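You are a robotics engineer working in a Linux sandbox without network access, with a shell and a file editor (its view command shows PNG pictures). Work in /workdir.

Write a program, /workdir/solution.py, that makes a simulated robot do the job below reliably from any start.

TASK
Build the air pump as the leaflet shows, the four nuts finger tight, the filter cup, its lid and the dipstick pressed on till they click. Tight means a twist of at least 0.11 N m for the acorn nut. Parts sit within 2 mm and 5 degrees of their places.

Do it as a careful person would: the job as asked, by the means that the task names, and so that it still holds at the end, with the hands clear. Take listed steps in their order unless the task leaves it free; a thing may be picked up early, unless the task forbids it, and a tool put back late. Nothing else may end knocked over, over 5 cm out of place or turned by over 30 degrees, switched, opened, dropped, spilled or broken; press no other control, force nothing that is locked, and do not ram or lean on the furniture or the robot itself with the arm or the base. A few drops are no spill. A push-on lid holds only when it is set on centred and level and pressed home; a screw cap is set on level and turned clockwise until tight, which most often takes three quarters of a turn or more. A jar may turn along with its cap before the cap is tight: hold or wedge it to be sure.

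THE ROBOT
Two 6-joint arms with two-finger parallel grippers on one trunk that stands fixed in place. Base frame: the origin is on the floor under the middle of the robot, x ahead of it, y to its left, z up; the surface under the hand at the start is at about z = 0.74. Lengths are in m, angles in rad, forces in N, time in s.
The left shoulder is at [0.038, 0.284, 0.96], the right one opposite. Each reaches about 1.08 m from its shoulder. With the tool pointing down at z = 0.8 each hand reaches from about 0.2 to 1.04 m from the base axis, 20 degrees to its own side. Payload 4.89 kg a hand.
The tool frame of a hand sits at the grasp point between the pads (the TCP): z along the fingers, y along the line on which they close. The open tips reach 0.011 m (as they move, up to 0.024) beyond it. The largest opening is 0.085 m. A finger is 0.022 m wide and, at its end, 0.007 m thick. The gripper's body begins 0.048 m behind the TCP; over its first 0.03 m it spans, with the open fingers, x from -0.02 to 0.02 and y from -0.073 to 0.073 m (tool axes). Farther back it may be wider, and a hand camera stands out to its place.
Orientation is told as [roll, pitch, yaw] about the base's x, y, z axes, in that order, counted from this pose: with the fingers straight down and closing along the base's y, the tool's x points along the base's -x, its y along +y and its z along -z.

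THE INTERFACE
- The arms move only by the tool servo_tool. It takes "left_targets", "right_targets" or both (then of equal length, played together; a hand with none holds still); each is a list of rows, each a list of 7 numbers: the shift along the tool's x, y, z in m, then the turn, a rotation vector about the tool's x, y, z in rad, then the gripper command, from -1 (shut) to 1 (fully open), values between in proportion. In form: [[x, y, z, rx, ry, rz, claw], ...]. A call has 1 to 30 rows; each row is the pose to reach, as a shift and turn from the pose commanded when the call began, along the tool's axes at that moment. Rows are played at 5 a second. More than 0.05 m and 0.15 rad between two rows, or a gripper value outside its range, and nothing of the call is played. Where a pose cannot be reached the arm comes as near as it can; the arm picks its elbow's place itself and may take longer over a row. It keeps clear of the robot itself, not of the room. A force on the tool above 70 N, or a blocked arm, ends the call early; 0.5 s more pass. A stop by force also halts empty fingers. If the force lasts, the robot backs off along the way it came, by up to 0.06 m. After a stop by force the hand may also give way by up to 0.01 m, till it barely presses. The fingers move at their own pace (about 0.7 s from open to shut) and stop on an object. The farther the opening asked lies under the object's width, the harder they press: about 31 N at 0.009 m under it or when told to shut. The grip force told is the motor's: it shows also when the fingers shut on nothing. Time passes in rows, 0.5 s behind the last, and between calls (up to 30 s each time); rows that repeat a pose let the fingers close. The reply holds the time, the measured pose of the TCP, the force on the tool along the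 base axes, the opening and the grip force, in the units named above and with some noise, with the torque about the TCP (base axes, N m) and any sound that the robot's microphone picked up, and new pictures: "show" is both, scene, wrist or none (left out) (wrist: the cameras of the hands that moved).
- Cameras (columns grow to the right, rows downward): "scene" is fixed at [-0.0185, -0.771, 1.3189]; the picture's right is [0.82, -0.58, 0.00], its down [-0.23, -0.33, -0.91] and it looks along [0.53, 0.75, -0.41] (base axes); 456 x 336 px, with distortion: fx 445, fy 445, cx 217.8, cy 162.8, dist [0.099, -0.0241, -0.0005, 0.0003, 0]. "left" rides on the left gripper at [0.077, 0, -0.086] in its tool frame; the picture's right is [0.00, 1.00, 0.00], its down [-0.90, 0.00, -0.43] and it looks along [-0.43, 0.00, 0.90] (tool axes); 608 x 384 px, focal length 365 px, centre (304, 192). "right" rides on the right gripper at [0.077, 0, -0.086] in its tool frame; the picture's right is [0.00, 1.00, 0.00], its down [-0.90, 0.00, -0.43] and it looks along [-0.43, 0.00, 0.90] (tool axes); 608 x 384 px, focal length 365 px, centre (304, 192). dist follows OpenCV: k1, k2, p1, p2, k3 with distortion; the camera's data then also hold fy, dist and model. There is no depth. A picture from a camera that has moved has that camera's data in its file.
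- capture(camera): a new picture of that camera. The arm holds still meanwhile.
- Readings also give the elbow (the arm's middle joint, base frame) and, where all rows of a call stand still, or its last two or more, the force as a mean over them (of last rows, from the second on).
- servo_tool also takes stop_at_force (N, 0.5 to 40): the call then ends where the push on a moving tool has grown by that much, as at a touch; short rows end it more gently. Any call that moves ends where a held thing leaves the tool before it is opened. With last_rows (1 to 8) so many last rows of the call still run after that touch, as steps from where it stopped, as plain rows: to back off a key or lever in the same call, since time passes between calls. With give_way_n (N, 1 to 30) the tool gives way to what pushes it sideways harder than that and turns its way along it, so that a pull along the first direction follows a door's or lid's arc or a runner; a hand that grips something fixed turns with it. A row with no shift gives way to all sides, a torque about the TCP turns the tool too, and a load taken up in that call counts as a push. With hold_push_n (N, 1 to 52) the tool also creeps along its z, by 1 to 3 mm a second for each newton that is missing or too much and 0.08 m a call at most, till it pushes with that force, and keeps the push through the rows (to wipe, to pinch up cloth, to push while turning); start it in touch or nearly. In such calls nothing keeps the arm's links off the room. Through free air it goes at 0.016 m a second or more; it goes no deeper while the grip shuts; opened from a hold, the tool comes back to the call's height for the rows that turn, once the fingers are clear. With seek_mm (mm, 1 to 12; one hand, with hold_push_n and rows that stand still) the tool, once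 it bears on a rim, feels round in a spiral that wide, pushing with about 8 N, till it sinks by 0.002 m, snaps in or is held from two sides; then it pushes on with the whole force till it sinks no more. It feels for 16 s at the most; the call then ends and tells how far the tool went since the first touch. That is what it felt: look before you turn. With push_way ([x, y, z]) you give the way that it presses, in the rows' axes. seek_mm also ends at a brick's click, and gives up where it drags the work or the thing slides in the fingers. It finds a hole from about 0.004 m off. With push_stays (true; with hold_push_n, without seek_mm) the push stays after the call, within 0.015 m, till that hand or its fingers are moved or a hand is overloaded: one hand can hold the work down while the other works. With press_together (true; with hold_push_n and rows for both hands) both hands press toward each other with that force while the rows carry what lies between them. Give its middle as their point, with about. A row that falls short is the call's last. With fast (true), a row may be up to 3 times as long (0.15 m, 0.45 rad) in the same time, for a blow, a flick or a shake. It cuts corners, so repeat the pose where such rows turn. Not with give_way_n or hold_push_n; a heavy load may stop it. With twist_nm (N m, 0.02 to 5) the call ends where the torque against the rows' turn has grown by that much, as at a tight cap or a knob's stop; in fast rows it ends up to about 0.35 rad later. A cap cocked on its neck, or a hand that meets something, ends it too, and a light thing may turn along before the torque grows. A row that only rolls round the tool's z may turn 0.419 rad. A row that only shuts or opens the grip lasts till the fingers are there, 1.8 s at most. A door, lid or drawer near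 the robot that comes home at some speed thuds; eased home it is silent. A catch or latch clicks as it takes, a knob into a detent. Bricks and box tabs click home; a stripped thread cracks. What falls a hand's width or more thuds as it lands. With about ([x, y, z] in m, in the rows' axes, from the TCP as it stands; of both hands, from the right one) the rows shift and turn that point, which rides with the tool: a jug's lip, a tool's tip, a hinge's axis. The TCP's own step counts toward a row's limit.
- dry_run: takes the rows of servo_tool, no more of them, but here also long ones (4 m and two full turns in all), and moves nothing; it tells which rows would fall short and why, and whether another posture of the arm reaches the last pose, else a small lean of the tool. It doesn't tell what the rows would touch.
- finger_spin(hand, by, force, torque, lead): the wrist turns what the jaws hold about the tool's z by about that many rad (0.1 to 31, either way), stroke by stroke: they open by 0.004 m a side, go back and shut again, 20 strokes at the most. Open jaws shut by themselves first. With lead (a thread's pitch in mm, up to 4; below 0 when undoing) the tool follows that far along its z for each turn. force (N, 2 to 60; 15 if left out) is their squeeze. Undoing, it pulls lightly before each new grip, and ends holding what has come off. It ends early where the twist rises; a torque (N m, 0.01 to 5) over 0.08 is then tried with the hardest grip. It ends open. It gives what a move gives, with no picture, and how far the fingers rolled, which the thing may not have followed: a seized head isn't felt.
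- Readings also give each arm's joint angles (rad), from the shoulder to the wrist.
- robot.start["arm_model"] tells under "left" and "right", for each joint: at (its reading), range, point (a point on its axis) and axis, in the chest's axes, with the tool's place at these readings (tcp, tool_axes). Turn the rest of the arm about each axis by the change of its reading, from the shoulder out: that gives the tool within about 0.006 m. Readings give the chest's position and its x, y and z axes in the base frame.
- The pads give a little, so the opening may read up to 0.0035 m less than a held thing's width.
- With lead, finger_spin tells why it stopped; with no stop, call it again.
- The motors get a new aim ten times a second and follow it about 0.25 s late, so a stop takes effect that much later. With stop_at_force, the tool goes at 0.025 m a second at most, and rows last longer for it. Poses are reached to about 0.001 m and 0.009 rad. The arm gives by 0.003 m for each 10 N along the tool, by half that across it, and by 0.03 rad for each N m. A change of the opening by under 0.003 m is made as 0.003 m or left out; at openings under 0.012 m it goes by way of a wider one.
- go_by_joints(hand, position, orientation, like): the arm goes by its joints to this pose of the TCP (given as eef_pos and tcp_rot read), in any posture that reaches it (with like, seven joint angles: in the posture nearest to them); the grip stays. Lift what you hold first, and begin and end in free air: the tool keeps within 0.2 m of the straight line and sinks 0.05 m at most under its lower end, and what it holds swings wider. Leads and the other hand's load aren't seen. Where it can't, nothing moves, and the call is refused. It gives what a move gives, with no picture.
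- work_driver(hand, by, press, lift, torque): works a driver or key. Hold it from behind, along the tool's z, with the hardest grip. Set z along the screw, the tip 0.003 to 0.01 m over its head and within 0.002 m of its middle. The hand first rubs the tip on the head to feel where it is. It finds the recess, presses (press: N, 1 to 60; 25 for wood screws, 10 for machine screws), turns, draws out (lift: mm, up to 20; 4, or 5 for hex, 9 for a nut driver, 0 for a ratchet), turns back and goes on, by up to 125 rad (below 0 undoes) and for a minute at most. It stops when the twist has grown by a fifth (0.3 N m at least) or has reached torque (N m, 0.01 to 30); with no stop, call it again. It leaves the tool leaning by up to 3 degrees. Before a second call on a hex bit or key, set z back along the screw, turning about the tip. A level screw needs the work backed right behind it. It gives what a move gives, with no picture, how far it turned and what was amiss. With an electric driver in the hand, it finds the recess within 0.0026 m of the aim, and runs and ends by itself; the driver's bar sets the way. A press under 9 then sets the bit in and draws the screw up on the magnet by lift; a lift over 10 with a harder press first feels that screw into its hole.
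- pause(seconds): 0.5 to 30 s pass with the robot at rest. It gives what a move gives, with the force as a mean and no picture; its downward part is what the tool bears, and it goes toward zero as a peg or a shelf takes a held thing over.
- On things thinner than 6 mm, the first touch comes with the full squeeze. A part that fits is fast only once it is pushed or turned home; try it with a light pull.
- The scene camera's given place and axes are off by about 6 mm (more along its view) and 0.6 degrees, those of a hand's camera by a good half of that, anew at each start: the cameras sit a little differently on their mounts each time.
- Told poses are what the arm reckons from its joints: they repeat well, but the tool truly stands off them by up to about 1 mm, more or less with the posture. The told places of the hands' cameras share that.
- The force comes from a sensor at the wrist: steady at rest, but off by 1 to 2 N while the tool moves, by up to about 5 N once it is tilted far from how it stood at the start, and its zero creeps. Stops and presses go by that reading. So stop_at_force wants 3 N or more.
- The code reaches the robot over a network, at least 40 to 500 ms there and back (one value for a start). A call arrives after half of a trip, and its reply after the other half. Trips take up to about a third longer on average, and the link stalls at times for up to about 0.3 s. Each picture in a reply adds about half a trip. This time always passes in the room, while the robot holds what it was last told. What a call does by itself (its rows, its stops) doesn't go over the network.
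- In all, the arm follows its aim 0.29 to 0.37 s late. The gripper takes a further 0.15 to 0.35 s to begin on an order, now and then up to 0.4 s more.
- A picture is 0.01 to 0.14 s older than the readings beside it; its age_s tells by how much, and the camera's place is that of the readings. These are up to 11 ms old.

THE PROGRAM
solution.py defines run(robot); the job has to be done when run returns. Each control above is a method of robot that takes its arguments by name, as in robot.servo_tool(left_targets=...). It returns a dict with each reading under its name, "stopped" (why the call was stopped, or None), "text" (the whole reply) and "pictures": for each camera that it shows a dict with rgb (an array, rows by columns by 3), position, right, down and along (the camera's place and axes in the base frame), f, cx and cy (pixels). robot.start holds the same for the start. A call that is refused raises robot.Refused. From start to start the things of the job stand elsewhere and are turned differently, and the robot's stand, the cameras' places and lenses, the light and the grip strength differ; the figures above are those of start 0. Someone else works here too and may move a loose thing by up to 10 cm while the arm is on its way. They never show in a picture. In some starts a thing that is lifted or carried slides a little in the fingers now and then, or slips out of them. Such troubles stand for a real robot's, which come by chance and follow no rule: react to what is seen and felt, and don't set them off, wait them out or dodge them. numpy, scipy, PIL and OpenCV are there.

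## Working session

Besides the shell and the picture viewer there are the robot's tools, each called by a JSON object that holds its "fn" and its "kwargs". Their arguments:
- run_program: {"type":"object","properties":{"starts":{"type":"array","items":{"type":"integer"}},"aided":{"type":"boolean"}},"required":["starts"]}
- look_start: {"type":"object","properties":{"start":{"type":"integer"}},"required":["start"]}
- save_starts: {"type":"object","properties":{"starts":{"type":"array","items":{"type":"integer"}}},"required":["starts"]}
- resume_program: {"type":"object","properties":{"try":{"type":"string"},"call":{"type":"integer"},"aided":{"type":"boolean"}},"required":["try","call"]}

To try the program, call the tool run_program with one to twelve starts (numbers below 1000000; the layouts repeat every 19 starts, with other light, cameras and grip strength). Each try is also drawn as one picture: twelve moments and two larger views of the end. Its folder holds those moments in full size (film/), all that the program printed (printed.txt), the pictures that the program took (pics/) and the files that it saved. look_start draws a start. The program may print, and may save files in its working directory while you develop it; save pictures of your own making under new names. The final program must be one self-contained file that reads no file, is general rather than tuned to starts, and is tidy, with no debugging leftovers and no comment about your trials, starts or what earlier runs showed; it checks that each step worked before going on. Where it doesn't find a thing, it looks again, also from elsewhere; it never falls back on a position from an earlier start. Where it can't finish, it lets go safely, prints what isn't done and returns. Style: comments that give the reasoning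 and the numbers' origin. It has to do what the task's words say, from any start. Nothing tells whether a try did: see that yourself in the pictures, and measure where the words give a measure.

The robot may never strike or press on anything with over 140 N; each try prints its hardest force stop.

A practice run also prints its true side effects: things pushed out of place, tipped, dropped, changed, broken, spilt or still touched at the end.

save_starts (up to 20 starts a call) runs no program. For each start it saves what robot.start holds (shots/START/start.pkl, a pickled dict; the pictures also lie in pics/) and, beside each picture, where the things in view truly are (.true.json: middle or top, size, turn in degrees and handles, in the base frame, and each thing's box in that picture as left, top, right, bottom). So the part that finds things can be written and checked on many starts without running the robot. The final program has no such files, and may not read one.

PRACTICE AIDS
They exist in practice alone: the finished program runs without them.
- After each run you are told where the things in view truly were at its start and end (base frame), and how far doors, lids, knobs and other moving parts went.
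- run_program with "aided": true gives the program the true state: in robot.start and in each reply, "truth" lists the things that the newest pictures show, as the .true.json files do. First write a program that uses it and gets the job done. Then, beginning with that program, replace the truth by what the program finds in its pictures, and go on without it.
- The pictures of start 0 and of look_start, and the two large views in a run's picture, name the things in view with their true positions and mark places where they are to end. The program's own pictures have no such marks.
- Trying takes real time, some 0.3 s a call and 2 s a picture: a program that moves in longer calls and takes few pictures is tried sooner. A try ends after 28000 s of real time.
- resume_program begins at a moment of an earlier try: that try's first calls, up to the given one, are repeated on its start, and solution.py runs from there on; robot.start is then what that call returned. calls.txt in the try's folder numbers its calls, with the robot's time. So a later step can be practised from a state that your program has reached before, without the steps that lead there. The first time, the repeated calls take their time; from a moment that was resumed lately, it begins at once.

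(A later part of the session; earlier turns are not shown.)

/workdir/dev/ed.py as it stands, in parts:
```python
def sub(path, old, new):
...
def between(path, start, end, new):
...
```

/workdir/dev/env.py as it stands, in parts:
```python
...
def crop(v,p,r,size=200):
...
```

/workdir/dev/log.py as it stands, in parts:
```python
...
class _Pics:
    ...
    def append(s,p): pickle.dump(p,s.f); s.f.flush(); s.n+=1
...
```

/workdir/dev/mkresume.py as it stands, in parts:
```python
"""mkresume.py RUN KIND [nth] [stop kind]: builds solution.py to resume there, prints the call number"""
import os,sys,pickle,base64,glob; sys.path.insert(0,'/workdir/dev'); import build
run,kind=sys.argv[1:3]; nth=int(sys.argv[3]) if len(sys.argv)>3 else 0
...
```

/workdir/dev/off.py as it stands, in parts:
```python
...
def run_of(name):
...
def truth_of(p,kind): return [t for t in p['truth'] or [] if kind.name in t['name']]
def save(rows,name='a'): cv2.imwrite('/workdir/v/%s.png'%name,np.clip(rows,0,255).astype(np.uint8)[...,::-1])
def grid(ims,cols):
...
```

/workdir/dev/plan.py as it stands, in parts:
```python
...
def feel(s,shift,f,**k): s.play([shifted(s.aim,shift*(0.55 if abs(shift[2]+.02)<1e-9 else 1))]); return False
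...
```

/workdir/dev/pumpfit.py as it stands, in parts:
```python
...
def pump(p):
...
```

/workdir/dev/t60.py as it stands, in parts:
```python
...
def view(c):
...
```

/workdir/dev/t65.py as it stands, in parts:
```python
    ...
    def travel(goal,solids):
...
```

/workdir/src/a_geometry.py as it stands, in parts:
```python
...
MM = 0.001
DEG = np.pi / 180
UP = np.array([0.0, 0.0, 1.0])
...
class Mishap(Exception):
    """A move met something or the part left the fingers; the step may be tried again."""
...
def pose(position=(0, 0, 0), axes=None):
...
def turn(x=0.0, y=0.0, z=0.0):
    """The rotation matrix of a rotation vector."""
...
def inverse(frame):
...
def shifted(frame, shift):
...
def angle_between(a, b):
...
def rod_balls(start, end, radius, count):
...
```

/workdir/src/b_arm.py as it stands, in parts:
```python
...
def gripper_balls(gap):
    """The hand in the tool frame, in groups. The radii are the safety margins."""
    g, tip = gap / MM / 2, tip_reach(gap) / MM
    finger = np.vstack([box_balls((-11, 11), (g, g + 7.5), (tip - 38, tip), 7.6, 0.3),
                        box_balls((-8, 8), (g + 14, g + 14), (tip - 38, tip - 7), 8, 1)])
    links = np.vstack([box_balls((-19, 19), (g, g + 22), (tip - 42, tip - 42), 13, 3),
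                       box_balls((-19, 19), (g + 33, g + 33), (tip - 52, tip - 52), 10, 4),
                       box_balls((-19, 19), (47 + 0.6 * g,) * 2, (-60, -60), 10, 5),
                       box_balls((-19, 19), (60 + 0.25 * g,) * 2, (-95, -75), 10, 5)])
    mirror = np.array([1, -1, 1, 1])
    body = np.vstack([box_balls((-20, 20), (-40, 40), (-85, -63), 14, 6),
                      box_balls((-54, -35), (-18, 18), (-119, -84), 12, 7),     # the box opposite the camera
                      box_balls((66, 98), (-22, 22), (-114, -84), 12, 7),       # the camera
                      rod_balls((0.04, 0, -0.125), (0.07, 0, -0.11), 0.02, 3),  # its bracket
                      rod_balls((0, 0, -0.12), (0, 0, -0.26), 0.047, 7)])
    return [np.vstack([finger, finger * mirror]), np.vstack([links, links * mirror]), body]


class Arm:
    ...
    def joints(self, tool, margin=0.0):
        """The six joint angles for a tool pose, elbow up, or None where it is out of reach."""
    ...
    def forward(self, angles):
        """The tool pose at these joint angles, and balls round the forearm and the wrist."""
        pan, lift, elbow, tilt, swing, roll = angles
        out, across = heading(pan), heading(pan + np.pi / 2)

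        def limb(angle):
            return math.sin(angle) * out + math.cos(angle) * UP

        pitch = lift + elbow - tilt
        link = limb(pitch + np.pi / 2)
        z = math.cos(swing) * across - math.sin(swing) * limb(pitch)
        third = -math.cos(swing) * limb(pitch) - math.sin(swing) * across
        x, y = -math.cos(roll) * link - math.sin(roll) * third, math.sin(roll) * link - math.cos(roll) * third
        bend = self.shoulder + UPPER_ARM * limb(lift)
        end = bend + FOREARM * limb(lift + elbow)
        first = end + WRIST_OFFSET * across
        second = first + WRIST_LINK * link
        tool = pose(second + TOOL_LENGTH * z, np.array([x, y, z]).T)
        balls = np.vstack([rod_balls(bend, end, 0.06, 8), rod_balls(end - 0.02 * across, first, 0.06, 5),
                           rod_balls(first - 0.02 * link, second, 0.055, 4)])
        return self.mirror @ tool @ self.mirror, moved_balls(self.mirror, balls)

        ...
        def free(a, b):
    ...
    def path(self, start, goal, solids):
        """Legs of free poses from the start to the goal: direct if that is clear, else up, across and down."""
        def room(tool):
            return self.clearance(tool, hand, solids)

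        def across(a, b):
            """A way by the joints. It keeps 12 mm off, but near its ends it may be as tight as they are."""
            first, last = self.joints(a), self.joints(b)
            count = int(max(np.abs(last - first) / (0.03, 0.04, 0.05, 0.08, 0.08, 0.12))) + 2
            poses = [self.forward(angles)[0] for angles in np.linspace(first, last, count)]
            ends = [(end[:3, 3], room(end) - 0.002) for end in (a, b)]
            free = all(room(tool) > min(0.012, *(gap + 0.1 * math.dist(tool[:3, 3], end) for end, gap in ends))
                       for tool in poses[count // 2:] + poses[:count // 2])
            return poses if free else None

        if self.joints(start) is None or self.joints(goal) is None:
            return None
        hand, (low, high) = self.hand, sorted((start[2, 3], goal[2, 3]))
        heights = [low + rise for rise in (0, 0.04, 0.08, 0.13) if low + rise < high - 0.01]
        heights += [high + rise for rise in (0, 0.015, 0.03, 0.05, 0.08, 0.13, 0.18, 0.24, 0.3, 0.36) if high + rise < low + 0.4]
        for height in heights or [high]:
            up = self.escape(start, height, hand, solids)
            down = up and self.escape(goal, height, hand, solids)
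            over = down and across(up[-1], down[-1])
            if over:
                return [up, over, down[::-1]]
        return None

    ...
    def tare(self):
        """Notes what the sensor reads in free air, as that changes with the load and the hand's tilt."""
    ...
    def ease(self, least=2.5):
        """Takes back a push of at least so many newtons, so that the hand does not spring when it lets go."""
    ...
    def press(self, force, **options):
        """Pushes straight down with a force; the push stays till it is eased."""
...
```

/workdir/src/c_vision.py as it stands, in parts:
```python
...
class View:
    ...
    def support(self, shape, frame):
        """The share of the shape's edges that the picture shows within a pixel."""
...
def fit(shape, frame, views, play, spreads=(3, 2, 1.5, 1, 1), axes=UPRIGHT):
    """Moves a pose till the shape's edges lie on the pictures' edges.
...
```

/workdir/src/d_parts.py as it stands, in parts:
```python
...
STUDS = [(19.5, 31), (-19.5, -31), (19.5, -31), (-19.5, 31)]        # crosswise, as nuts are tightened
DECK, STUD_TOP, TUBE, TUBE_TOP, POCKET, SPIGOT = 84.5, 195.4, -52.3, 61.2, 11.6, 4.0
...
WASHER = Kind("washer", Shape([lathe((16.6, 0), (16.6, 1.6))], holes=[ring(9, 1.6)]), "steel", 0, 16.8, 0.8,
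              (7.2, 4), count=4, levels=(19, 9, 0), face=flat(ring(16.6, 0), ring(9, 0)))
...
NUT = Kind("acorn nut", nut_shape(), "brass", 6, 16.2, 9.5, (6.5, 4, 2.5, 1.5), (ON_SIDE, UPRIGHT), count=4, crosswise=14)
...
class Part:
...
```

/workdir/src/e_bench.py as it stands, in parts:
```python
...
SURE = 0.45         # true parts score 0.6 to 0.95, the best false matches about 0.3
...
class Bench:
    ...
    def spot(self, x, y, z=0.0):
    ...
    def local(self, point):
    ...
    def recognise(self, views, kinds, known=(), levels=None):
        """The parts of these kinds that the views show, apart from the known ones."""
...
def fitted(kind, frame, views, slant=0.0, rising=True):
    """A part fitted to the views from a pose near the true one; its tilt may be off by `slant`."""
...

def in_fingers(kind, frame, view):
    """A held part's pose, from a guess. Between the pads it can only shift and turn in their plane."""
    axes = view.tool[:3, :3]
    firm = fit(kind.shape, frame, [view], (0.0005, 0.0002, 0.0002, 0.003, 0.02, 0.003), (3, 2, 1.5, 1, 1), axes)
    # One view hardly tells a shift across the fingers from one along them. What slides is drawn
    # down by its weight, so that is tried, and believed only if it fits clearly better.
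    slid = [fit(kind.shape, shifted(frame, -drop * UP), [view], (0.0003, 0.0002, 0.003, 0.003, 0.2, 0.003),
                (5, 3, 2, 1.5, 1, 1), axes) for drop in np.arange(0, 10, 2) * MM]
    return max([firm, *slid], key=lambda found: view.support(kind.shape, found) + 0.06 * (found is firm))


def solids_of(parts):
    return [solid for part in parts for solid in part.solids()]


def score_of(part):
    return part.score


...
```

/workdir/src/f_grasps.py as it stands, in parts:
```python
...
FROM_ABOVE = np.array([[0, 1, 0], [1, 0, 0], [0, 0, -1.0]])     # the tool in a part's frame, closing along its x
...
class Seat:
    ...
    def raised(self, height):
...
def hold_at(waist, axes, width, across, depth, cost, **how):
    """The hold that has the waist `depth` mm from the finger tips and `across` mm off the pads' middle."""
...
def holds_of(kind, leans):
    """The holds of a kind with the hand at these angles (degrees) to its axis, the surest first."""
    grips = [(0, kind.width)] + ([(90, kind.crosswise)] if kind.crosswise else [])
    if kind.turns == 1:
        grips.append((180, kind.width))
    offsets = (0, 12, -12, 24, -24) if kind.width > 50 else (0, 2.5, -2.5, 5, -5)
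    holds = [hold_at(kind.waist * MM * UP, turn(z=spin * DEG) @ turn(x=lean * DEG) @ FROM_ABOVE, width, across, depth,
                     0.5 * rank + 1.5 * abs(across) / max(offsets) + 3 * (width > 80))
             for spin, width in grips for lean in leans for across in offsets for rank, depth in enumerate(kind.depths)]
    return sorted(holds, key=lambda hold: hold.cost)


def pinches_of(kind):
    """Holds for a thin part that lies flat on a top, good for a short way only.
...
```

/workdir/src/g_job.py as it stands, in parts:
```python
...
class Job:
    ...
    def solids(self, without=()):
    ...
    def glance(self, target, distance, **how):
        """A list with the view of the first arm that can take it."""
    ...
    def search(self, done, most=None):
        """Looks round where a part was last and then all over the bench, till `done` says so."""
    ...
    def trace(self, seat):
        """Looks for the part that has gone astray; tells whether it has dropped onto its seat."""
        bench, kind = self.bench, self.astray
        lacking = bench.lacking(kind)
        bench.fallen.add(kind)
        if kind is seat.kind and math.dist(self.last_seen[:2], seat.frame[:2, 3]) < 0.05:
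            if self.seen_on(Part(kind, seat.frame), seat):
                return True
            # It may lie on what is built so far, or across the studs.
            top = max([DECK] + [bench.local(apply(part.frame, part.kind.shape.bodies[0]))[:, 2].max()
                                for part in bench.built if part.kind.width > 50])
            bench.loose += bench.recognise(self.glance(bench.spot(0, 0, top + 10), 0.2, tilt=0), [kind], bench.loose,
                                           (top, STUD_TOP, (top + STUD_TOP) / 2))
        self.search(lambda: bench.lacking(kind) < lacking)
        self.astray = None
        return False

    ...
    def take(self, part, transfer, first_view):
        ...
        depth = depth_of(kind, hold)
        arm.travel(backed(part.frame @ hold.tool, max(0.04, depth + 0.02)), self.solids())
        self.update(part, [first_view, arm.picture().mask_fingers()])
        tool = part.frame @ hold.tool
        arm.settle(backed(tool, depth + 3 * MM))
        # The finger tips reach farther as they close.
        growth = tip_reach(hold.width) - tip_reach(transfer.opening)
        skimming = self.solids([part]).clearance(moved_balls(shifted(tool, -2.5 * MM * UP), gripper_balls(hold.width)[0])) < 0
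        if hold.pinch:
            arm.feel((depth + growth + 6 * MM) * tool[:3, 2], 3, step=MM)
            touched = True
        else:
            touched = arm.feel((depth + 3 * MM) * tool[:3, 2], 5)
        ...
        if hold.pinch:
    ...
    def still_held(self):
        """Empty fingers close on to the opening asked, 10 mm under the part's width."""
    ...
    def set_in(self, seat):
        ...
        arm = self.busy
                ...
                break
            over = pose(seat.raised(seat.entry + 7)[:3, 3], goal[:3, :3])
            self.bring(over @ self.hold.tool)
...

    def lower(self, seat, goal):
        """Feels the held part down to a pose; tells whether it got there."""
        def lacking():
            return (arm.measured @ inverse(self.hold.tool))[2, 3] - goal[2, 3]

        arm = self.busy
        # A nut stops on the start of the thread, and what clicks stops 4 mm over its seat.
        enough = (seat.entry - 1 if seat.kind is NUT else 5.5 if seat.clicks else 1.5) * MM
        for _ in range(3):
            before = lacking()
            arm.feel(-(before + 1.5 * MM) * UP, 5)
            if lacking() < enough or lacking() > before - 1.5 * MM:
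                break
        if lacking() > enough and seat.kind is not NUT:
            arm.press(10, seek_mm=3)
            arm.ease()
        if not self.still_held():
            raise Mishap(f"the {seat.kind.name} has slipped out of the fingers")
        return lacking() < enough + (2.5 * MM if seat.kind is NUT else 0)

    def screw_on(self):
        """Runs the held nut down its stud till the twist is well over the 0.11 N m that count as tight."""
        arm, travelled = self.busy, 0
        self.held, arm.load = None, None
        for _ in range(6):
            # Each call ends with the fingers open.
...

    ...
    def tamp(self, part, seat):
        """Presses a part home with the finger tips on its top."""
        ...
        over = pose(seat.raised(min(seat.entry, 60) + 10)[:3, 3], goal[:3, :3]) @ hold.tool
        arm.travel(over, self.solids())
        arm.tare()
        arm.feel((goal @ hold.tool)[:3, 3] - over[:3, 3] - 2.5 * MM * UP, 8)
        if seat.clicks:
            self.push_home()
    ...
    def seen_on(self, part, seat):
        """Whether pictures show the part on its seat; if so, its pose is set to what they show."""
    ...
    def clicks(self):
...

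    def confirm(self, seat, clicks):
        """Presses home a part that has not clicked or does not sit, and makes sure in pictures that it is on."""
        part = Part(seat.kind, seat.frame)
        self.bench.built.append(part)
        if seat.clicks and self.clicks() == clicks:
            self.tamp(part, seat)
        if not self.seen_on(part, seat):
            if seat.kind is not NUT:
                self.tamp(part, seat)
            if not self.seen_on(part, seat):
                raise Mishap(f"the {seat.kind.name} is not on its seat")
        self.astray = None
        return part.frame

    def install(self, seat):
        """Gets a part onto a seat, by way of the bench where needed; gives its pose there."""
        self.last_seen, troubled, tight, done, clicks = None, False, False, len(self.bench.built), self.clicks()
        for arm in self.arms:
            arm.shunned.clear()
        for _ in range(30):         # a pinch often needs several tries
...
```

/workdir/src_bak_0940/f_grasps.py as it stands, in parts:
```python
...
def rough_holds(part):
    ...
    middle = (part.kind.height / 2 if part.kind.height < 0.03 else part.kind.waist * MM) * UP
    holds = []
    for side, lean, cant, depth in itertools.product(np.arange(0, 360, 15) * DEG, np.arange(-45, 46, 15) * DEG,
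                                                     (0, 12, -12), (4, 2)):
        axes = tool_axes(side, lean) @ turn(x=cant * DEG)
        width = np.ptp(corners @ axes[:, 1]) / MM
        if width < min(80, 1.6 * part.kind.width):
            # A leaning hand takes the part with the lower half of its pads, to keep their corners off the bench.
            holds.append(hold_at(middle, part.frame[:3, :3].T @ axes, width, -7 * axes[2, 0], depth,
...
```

```bash
cd /workdir && cat > /tmp/e1.py <<'E'
import sys; sys.path.insert(0,'/workdir/dev')
from ed import *
sub('b','''    mirror = np.array([1, -1, 1, 1])
''','''    inner = [rod_balls(np.array([x, 12.7, -77]) * MM, np.array([x, g + 7, tip - 44]) * MM, 6.5 * MM, 7)[2:]
             for x in (-14, 0, 14)]
    links, mirror = np.vstack([links, *inner]), np.array([1, -1, 1, 1])
''')
sub('b','''        balls = np.vstack([rod_balls(bend, end, 0.06, 8), rod_balls(end - 0.02 * across, first, 0.06, 5),
                           rod_balls(first - 0.02 * link, second, 0.055, 4)])''',
'''        # The housing at the forearm's end stands out by 7 cm from the joint's axis.
        balls = np.vstack([rod_balls(bend, end, 0.06, 8), rod_balls(end - 0.015 * across, end + 0.015 * across, 0.076, 2),
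                           rod_balls(end + 0.06 * across, first, 0.06, 3), rod_balls(first - 0.02 * link, second, 0.055, 4)])''')
between('b','''            count = int(max(np.abs(last - first) / (0.03''','''        if self.joints(start) is None or''',
'''            length = max(np.abs(last - first) * (0.67, 0.5, 0.4, 0.25, 0.25, 0.17)) + 1e-6      # m a rad of each joint
            ends, gone = [(end[:3, 3], room(end) - 0.002) for end in (a, b)], 0.0
            while gone < length:
                tool = self.forward(first + (last - first) * gone / length)[0]
                gap = room(tool)
                if gap < min(0.012, *(least + 0.1 * math.dist(tool[:3, 3], end) for end, least in ends)):
                    return None
                gone += max(0.003, min(gap, 0.025))     # so that not even a stud can pass unseen
            return [self.forward(angles)[0] for angles in np.linspace(first, last, int(length / 0.02) + 2)]

''')
between('e','''def in_fingers(''','''def solids_of(''','''def in_fingers(kind, frame, view):
    """A held part's pose, from a guess. Between the pads it can only shift and turn in their plane."""
    def merit(found):
        # A change is believed only if it fits clearly better; the smaller the part, the less one view tells.
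        shift = math.dist(Part(kind, found).waist, Part(kind, frame).waist) / MM
        return (view.support(kind.shape, found) + 0.06 * (found is firm) - shift * (0.07 if kind.width < 25 else 0.01)
                - 0.02 * angle_between(found[:3, 2], frame[:3, 2]) / DEG)

    axes = view.tool[:3, :3]
    firm = fit(kind.shape, frame, [view], (0.0005, 0.0002, 0.0002, 0.003, 0.02, 0.003), (3, 2, 1.5, 1, 1), axes)
    # One view hardly tells a shift across the fingers from one along them. What slides goes down
    # by its weight or up by a touch, so these ways are tried, with the tilt held and with it free.
    slid = [fit(kind.shape, shifted(frame, -drop * UP), [view], (0.0003, 0.0002, 0.003, 0.003, slant, 0.003),
                (5, 3, 2, 1.5, 1, 1), axes) for drop in np.arange(-4, 10, 2) * MM for slant in (0.01, 0.2)]
    return max([firm, *slid], key=merit)


''')
between('f','''    offsets = (0, 12, -12, 24, -24) if kind.width > 50 else (0, 2.5''','''    return sorted(holds, key=lambda hold: hold.cost)


def pinches_of''','''    holds = []
    for (spin, width), lean, offset, rank in itertools.product(grips, leans, (0, 0.5, -0.5, 1, -1), range(len(kind.depths))):
        # Off its middle, a plate is taken farther along its edge, and a small part farther out on the pads.
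        along, across = (24 * offset * kind.width / width, 0) if kind.width > 50 else (0, 5 * offset)
        holds.append(hold_at(turn(z=spin * DEG) @ (0, along * MM, kind.waist * MM), turn(z=spin * DEG) @ turn(x=lean * DEG) @ FROM_ABOVE,
                             width, across, kind.depths[rank], 0.5 * rank + 1.5 * abs(offset) + 3 * (width > 80)))
''')
between('g','''    def lower(self, seat, goal):''','''    def screw_on(''','''    def lower(self, seat, goal):
        """Feels the held part down to a pose; tells whether it got far enough."""
        def lacking():
            return (arm.measured @ inverse(self.hold.tool))[2, 3] - goal[2, 3]

        arm = self.busy
        # A nut stops on the start of the thread, and what clicks stops 4 mm over its seat.
        enough = (seat.entry - 1 if seat.kind is NUT else 5.5 if seat.clicks else 1.5) * MM
        for _ in range(3):
            before = lacking()
            arm.feel(-(before + 1.5 * MM) * UP, 5)
            if lacking() < enough or lacking() > before - 1.5 * MM:
                break
        if seat.kind is NUT:
            enough += 2.5 * MM
        elif not seat.clicks:       # once it is well on its guides, it may be the hand that has met something
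            enough = np.clip((seat.raised(seat.entry) - goal)[2, 3] / 2, enough, 0.015)
        if lacking() > enough and seat.kind is not NUT:
            arm.press(10, seek_mm=3)
            arm.ease()
        if not self.still_held():
            raise Mishap(f"the {seat.kind.name} has slipped out of the fingers")
        return lacking() < enough

''')
sub('g','''over = pose(seat.raised(seat.entry + 7)[:3, 3], goal[:3, :3])''','''over = pose(seat.raised(seat.entry + 12)[:3, 3], goal[:3, :3])''')
between('g','''    def confirm(self, seat, clicks):''','''    def install(''','''    def confirm(self, seat, clicks):
        """Presses home a part that has not clicked or does not sit, and makes sure in pictures that it is on."""
        def unclicked():
            return seat.clicks and self.clicks() == clicks

        part = Part(seat.kind, seat.frame)
        self.bench.built.append(part)
        for attempt in range(4):
            if unclicked() or attempt and seat.kind is not NUT:
                self.tamp(part, seat)
            if self.seen_on(part, seat):
                if not unclicked():
                    break
            elif attempt:
                raise Mishap(f"the {seat.kind.name} is not on its seat")
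        self.astray = None
        return part.frame

''')
sub('g','''        arm.travel(over, self.solids())
        arm.tare()
''','''        arm.travel(over, self.solids())
        arm.shunned.append(over)        # if this does not do it, the next try comes from another side
        arm.tare()
''')
between('g','''            bench.loose += bench.recognise(self.glance(bench.spot(0, 0, top + 10)''','''        self.search(lambda: bench.lacking(kind) < lacking)''',
'''            views = self.glance(bench.spot(0, 0, top + 10), 0.2, tilt=0)
            levels = (top, STUD_TOP, (top + STUD_TOP) / 2) if kind.width > 50 else (top,)
            found = bench.recognise(views, [kind], bench.loose, levels)
            if kind is WASHER and not found:
                views += self.glance(seat.frame[:3, 3], 0.16, tilt=30, earlier=views)
                found = hanging(seat.raised(seat.entry), views)
            bench.loose += found
''')
sub('g','''            # It may lie on what is built so far, or across the studs.''','''            # It may lie on what is built so far, or on the studs.''')
sub('e','''def in_fingers(''','''def hanging(tip, views):
    """A list with the washer that hangs by its hole on the tip of a stud, if the views show one."""
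    frames = [tip @ pose(axes=turn(z=side * DEG)) @ pose((3 * MM, 0, -4 * MM), turn(y=58 * DEG)) for side in range(0, 360, 30)]
    parts = [fitted(WASHER, frame, views, 0.1) for frame in frames if views]
    return [part for part in sorted(parts, key=score_of)[-1:] if part.score > SURE]


def in_fingers(''')
sub('g','''        if hold.pinch:
            arm.press(4) ''','''        if hold.width < 6 * MM:         # the very end of a rod would shoot out of the closing fingers
            arm.feel(12 * MM * part.frame[:3, 2], 4, step=MM)
        elif hold.pinch:
            arm.press(4) ''')
E
python3 /tmp/e1.py && cd dev && cat > t70.py <<'E'
from off import *
import t64
b,P,V=run_of('029_start201'); tip=pose(b.spot(-19.5,31,STUD_TOP),b.pump[:3,:3])
print([(n,P[n]['tag']) for n in range(76,88)])
for ns in ((77,78),(78,79),(80,82),(86,85),(86,83),(86,84)):
    r=hanging(tip,[V[n] for n in ns]); print(ns,[(b.local(p.waist).round(1),round(angle_between(p.frame[:3,2],UP)/DEG),round(p.score,2)) for p in r],[ (b.local(t['centre']).round(1),t['tilt']) for t in truth_of(P[ns[0]],WASHER) if t['tilt']>20])
# false alarms: empty studs and seated washers
for ns in ((55,),(59,),(63,),(77,78),(86,85)):
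  for x,y in STUDS:
    t=pose(b.spot(x,y,STUD_TOP),b.pump[:3,:3]); fr=[t@pose(axes=turn(z=s*DEG))@pose((3*MM,0,-4*MM),turn(y=58*DEG)) for s in range(0,360,30)]
    print(round(max(fitted(WASHER,f,[V[n] for n in ns],.1).score for f in fr),2),end=' ')
  print(ns)
save(grid([crop(V[n],tip[:3,3],.02,300) for n in (77,78,79,83,84,85,86,87)],4))
E
OMP_NUM_THREADS=1 python3 t70.py; OMP_NUM_THREADS=1 python3 t60.py | grep -v "^ " | cut -c1-95
```

```text
[(76, 'look_in_hand'), (77, 'seen_on'), (78, 'seen_on'), (79, 'seen_on'), (80, 'seen_on'), (81, 'seen_on'), (82, 'seen_on'), (83, 'seen_on'), (84, 'seen_on'), (85, 'seen_on'), (86, 'trace'), (87, 'fetch')]
(77, 78) [(array([-22.8,  32.5, 193.5]), 64, 0.67)] [(array([-22.2,  31.6, 192.4]), 58)]
(78, 79) [(array([-23. ,  32.5, 192.8]), 63, 0.79)] [(array([-22.2,  31.6, 192.4]), 58)]
(80, 82) [(array([-22.5,  32.6, 193. ]), 65, 0.68)] [(array([-22.2,  31.6, 192.4]), 58)]
(86, 85) [(array([-22.1,  32. , 192.5]), 55, 0.69)] [(array([-22.2,  31.6, 192.4]), 58)]
(86, 83) [(array([-22.7,  32.8, 193.4]), 65, 0.65)] [(array([-22.2,  31.6, 192.4]), 58)]
(86, 84) [(array([-22.9,  32.8, 191.3]), 63, 0.57)] [(array([-22.2,  31.6, 192.4]), 58)]
0.75 0.47 0.0 0.39 (55,)
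0.58 0.71 0.59 0.45 (59,)
0.45 0.64 0.79 0.0 (63,)
0.52 0.52 0.29 0.67 (77, 78)
0.51 0.45 0.5 0.69 (86, 85)
base gasket      n= 25 lateral rms 0.45 max 1.1 | z mean 0.10 rms 0.39 max 0.8 | tilt rms 0.6 |
finned cylinder  n= 68 lateral rms 0.43 max 0.9 | z mean 0.08 rms 0.38 max 1.1 | tilt rms 0.5 |
copper gasket    n= 24 lateral rms 0.48 max 0.8 | z mean -0.01 rms 0.50 max 1.8 | tilt rms 0.6 
valve plate      n= 24 lateral rms 0.50 max 0.8 | z mean -0.21 rms 0.47 max 1.0 | tilt rms 0.6 
intake valve     n= 26 lateral rms 0.79 max 1.3 | z mean -0.76 rms 0.95 max 1.9 | tilt rms 1.4 
outlet valve     n= 26 lateral rms 0.74 max 1.7 | z mean -0.69 rms 1.05 max 2.7 | tilt rms 1.3 
head gasket      n= 24 lateral rms 0.48 max 0.9 | z mean 0.00 rms 0.44 max 1.0 | tilt rms 0.6 |
cylinder head    n= 25 lateral rms 0.75 max 1.4 | z mean 0.12 rms 0.67 max 1.9 | tilt rms 0.5 |
washer           n= 94 lateral rms 0.65 max 1.4 | z mean 0.04 rms 0.69 max 3.5 | tilt rms 26.2 
acorn nut        n=157 lateral rms 0.67 max 2.4 | z mean 0.29 rms 0.73 max 2.4 | tilt rms 1.2 |
filter cup       n=  4 lateral rms 0.53 max 0.8 | z mean -0.77 rms 0.92 max 1.6 | tilt rms 1.3 
filter element   n= 15 lateral rms 0.66 max 1.0 | z mean -0.11 rms 0.39 max 0.9 | tilt rms 0.6 
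filter lid       n=  1 lateral rms 0.09 max 0.1 | z mean -0.41 rms 0.41 max 0.4 | tilt rms 1.0 
dipstick         n=  9 lateral rms 2.40 max 5.4 | z mean -0.30 rms 1.06 max 1.9 | tilt rms 2.0 
```

View /workdir/v/a.png

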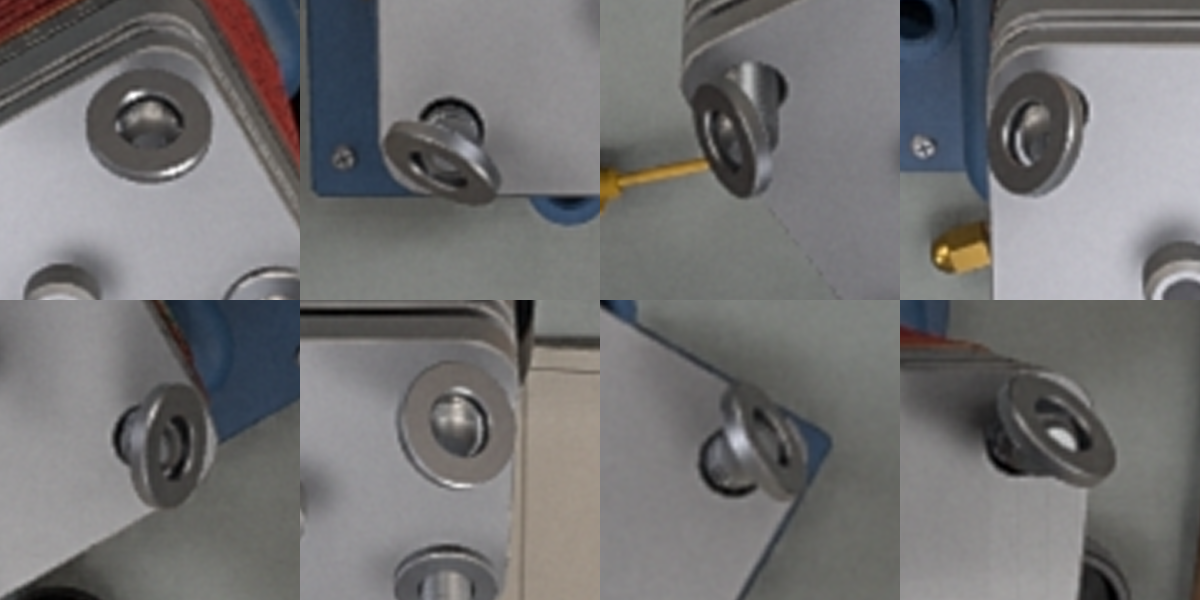

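```bash
cd /workdir && ls && wc -l src/*.py
```

```text
dev
pics
runs
shots
solution.py
src
src_bak_0940
src_bak_1230
src_bak_1400
start0
v
   171 src/a_geometry.py
   343 src/b_arm.py
   392 src/c_vision.py
   169 src/d_parts.py
   298 src/e_bench.py
   268 src/f_grasps.py
   572 src/g_job.py
  2213 total
```

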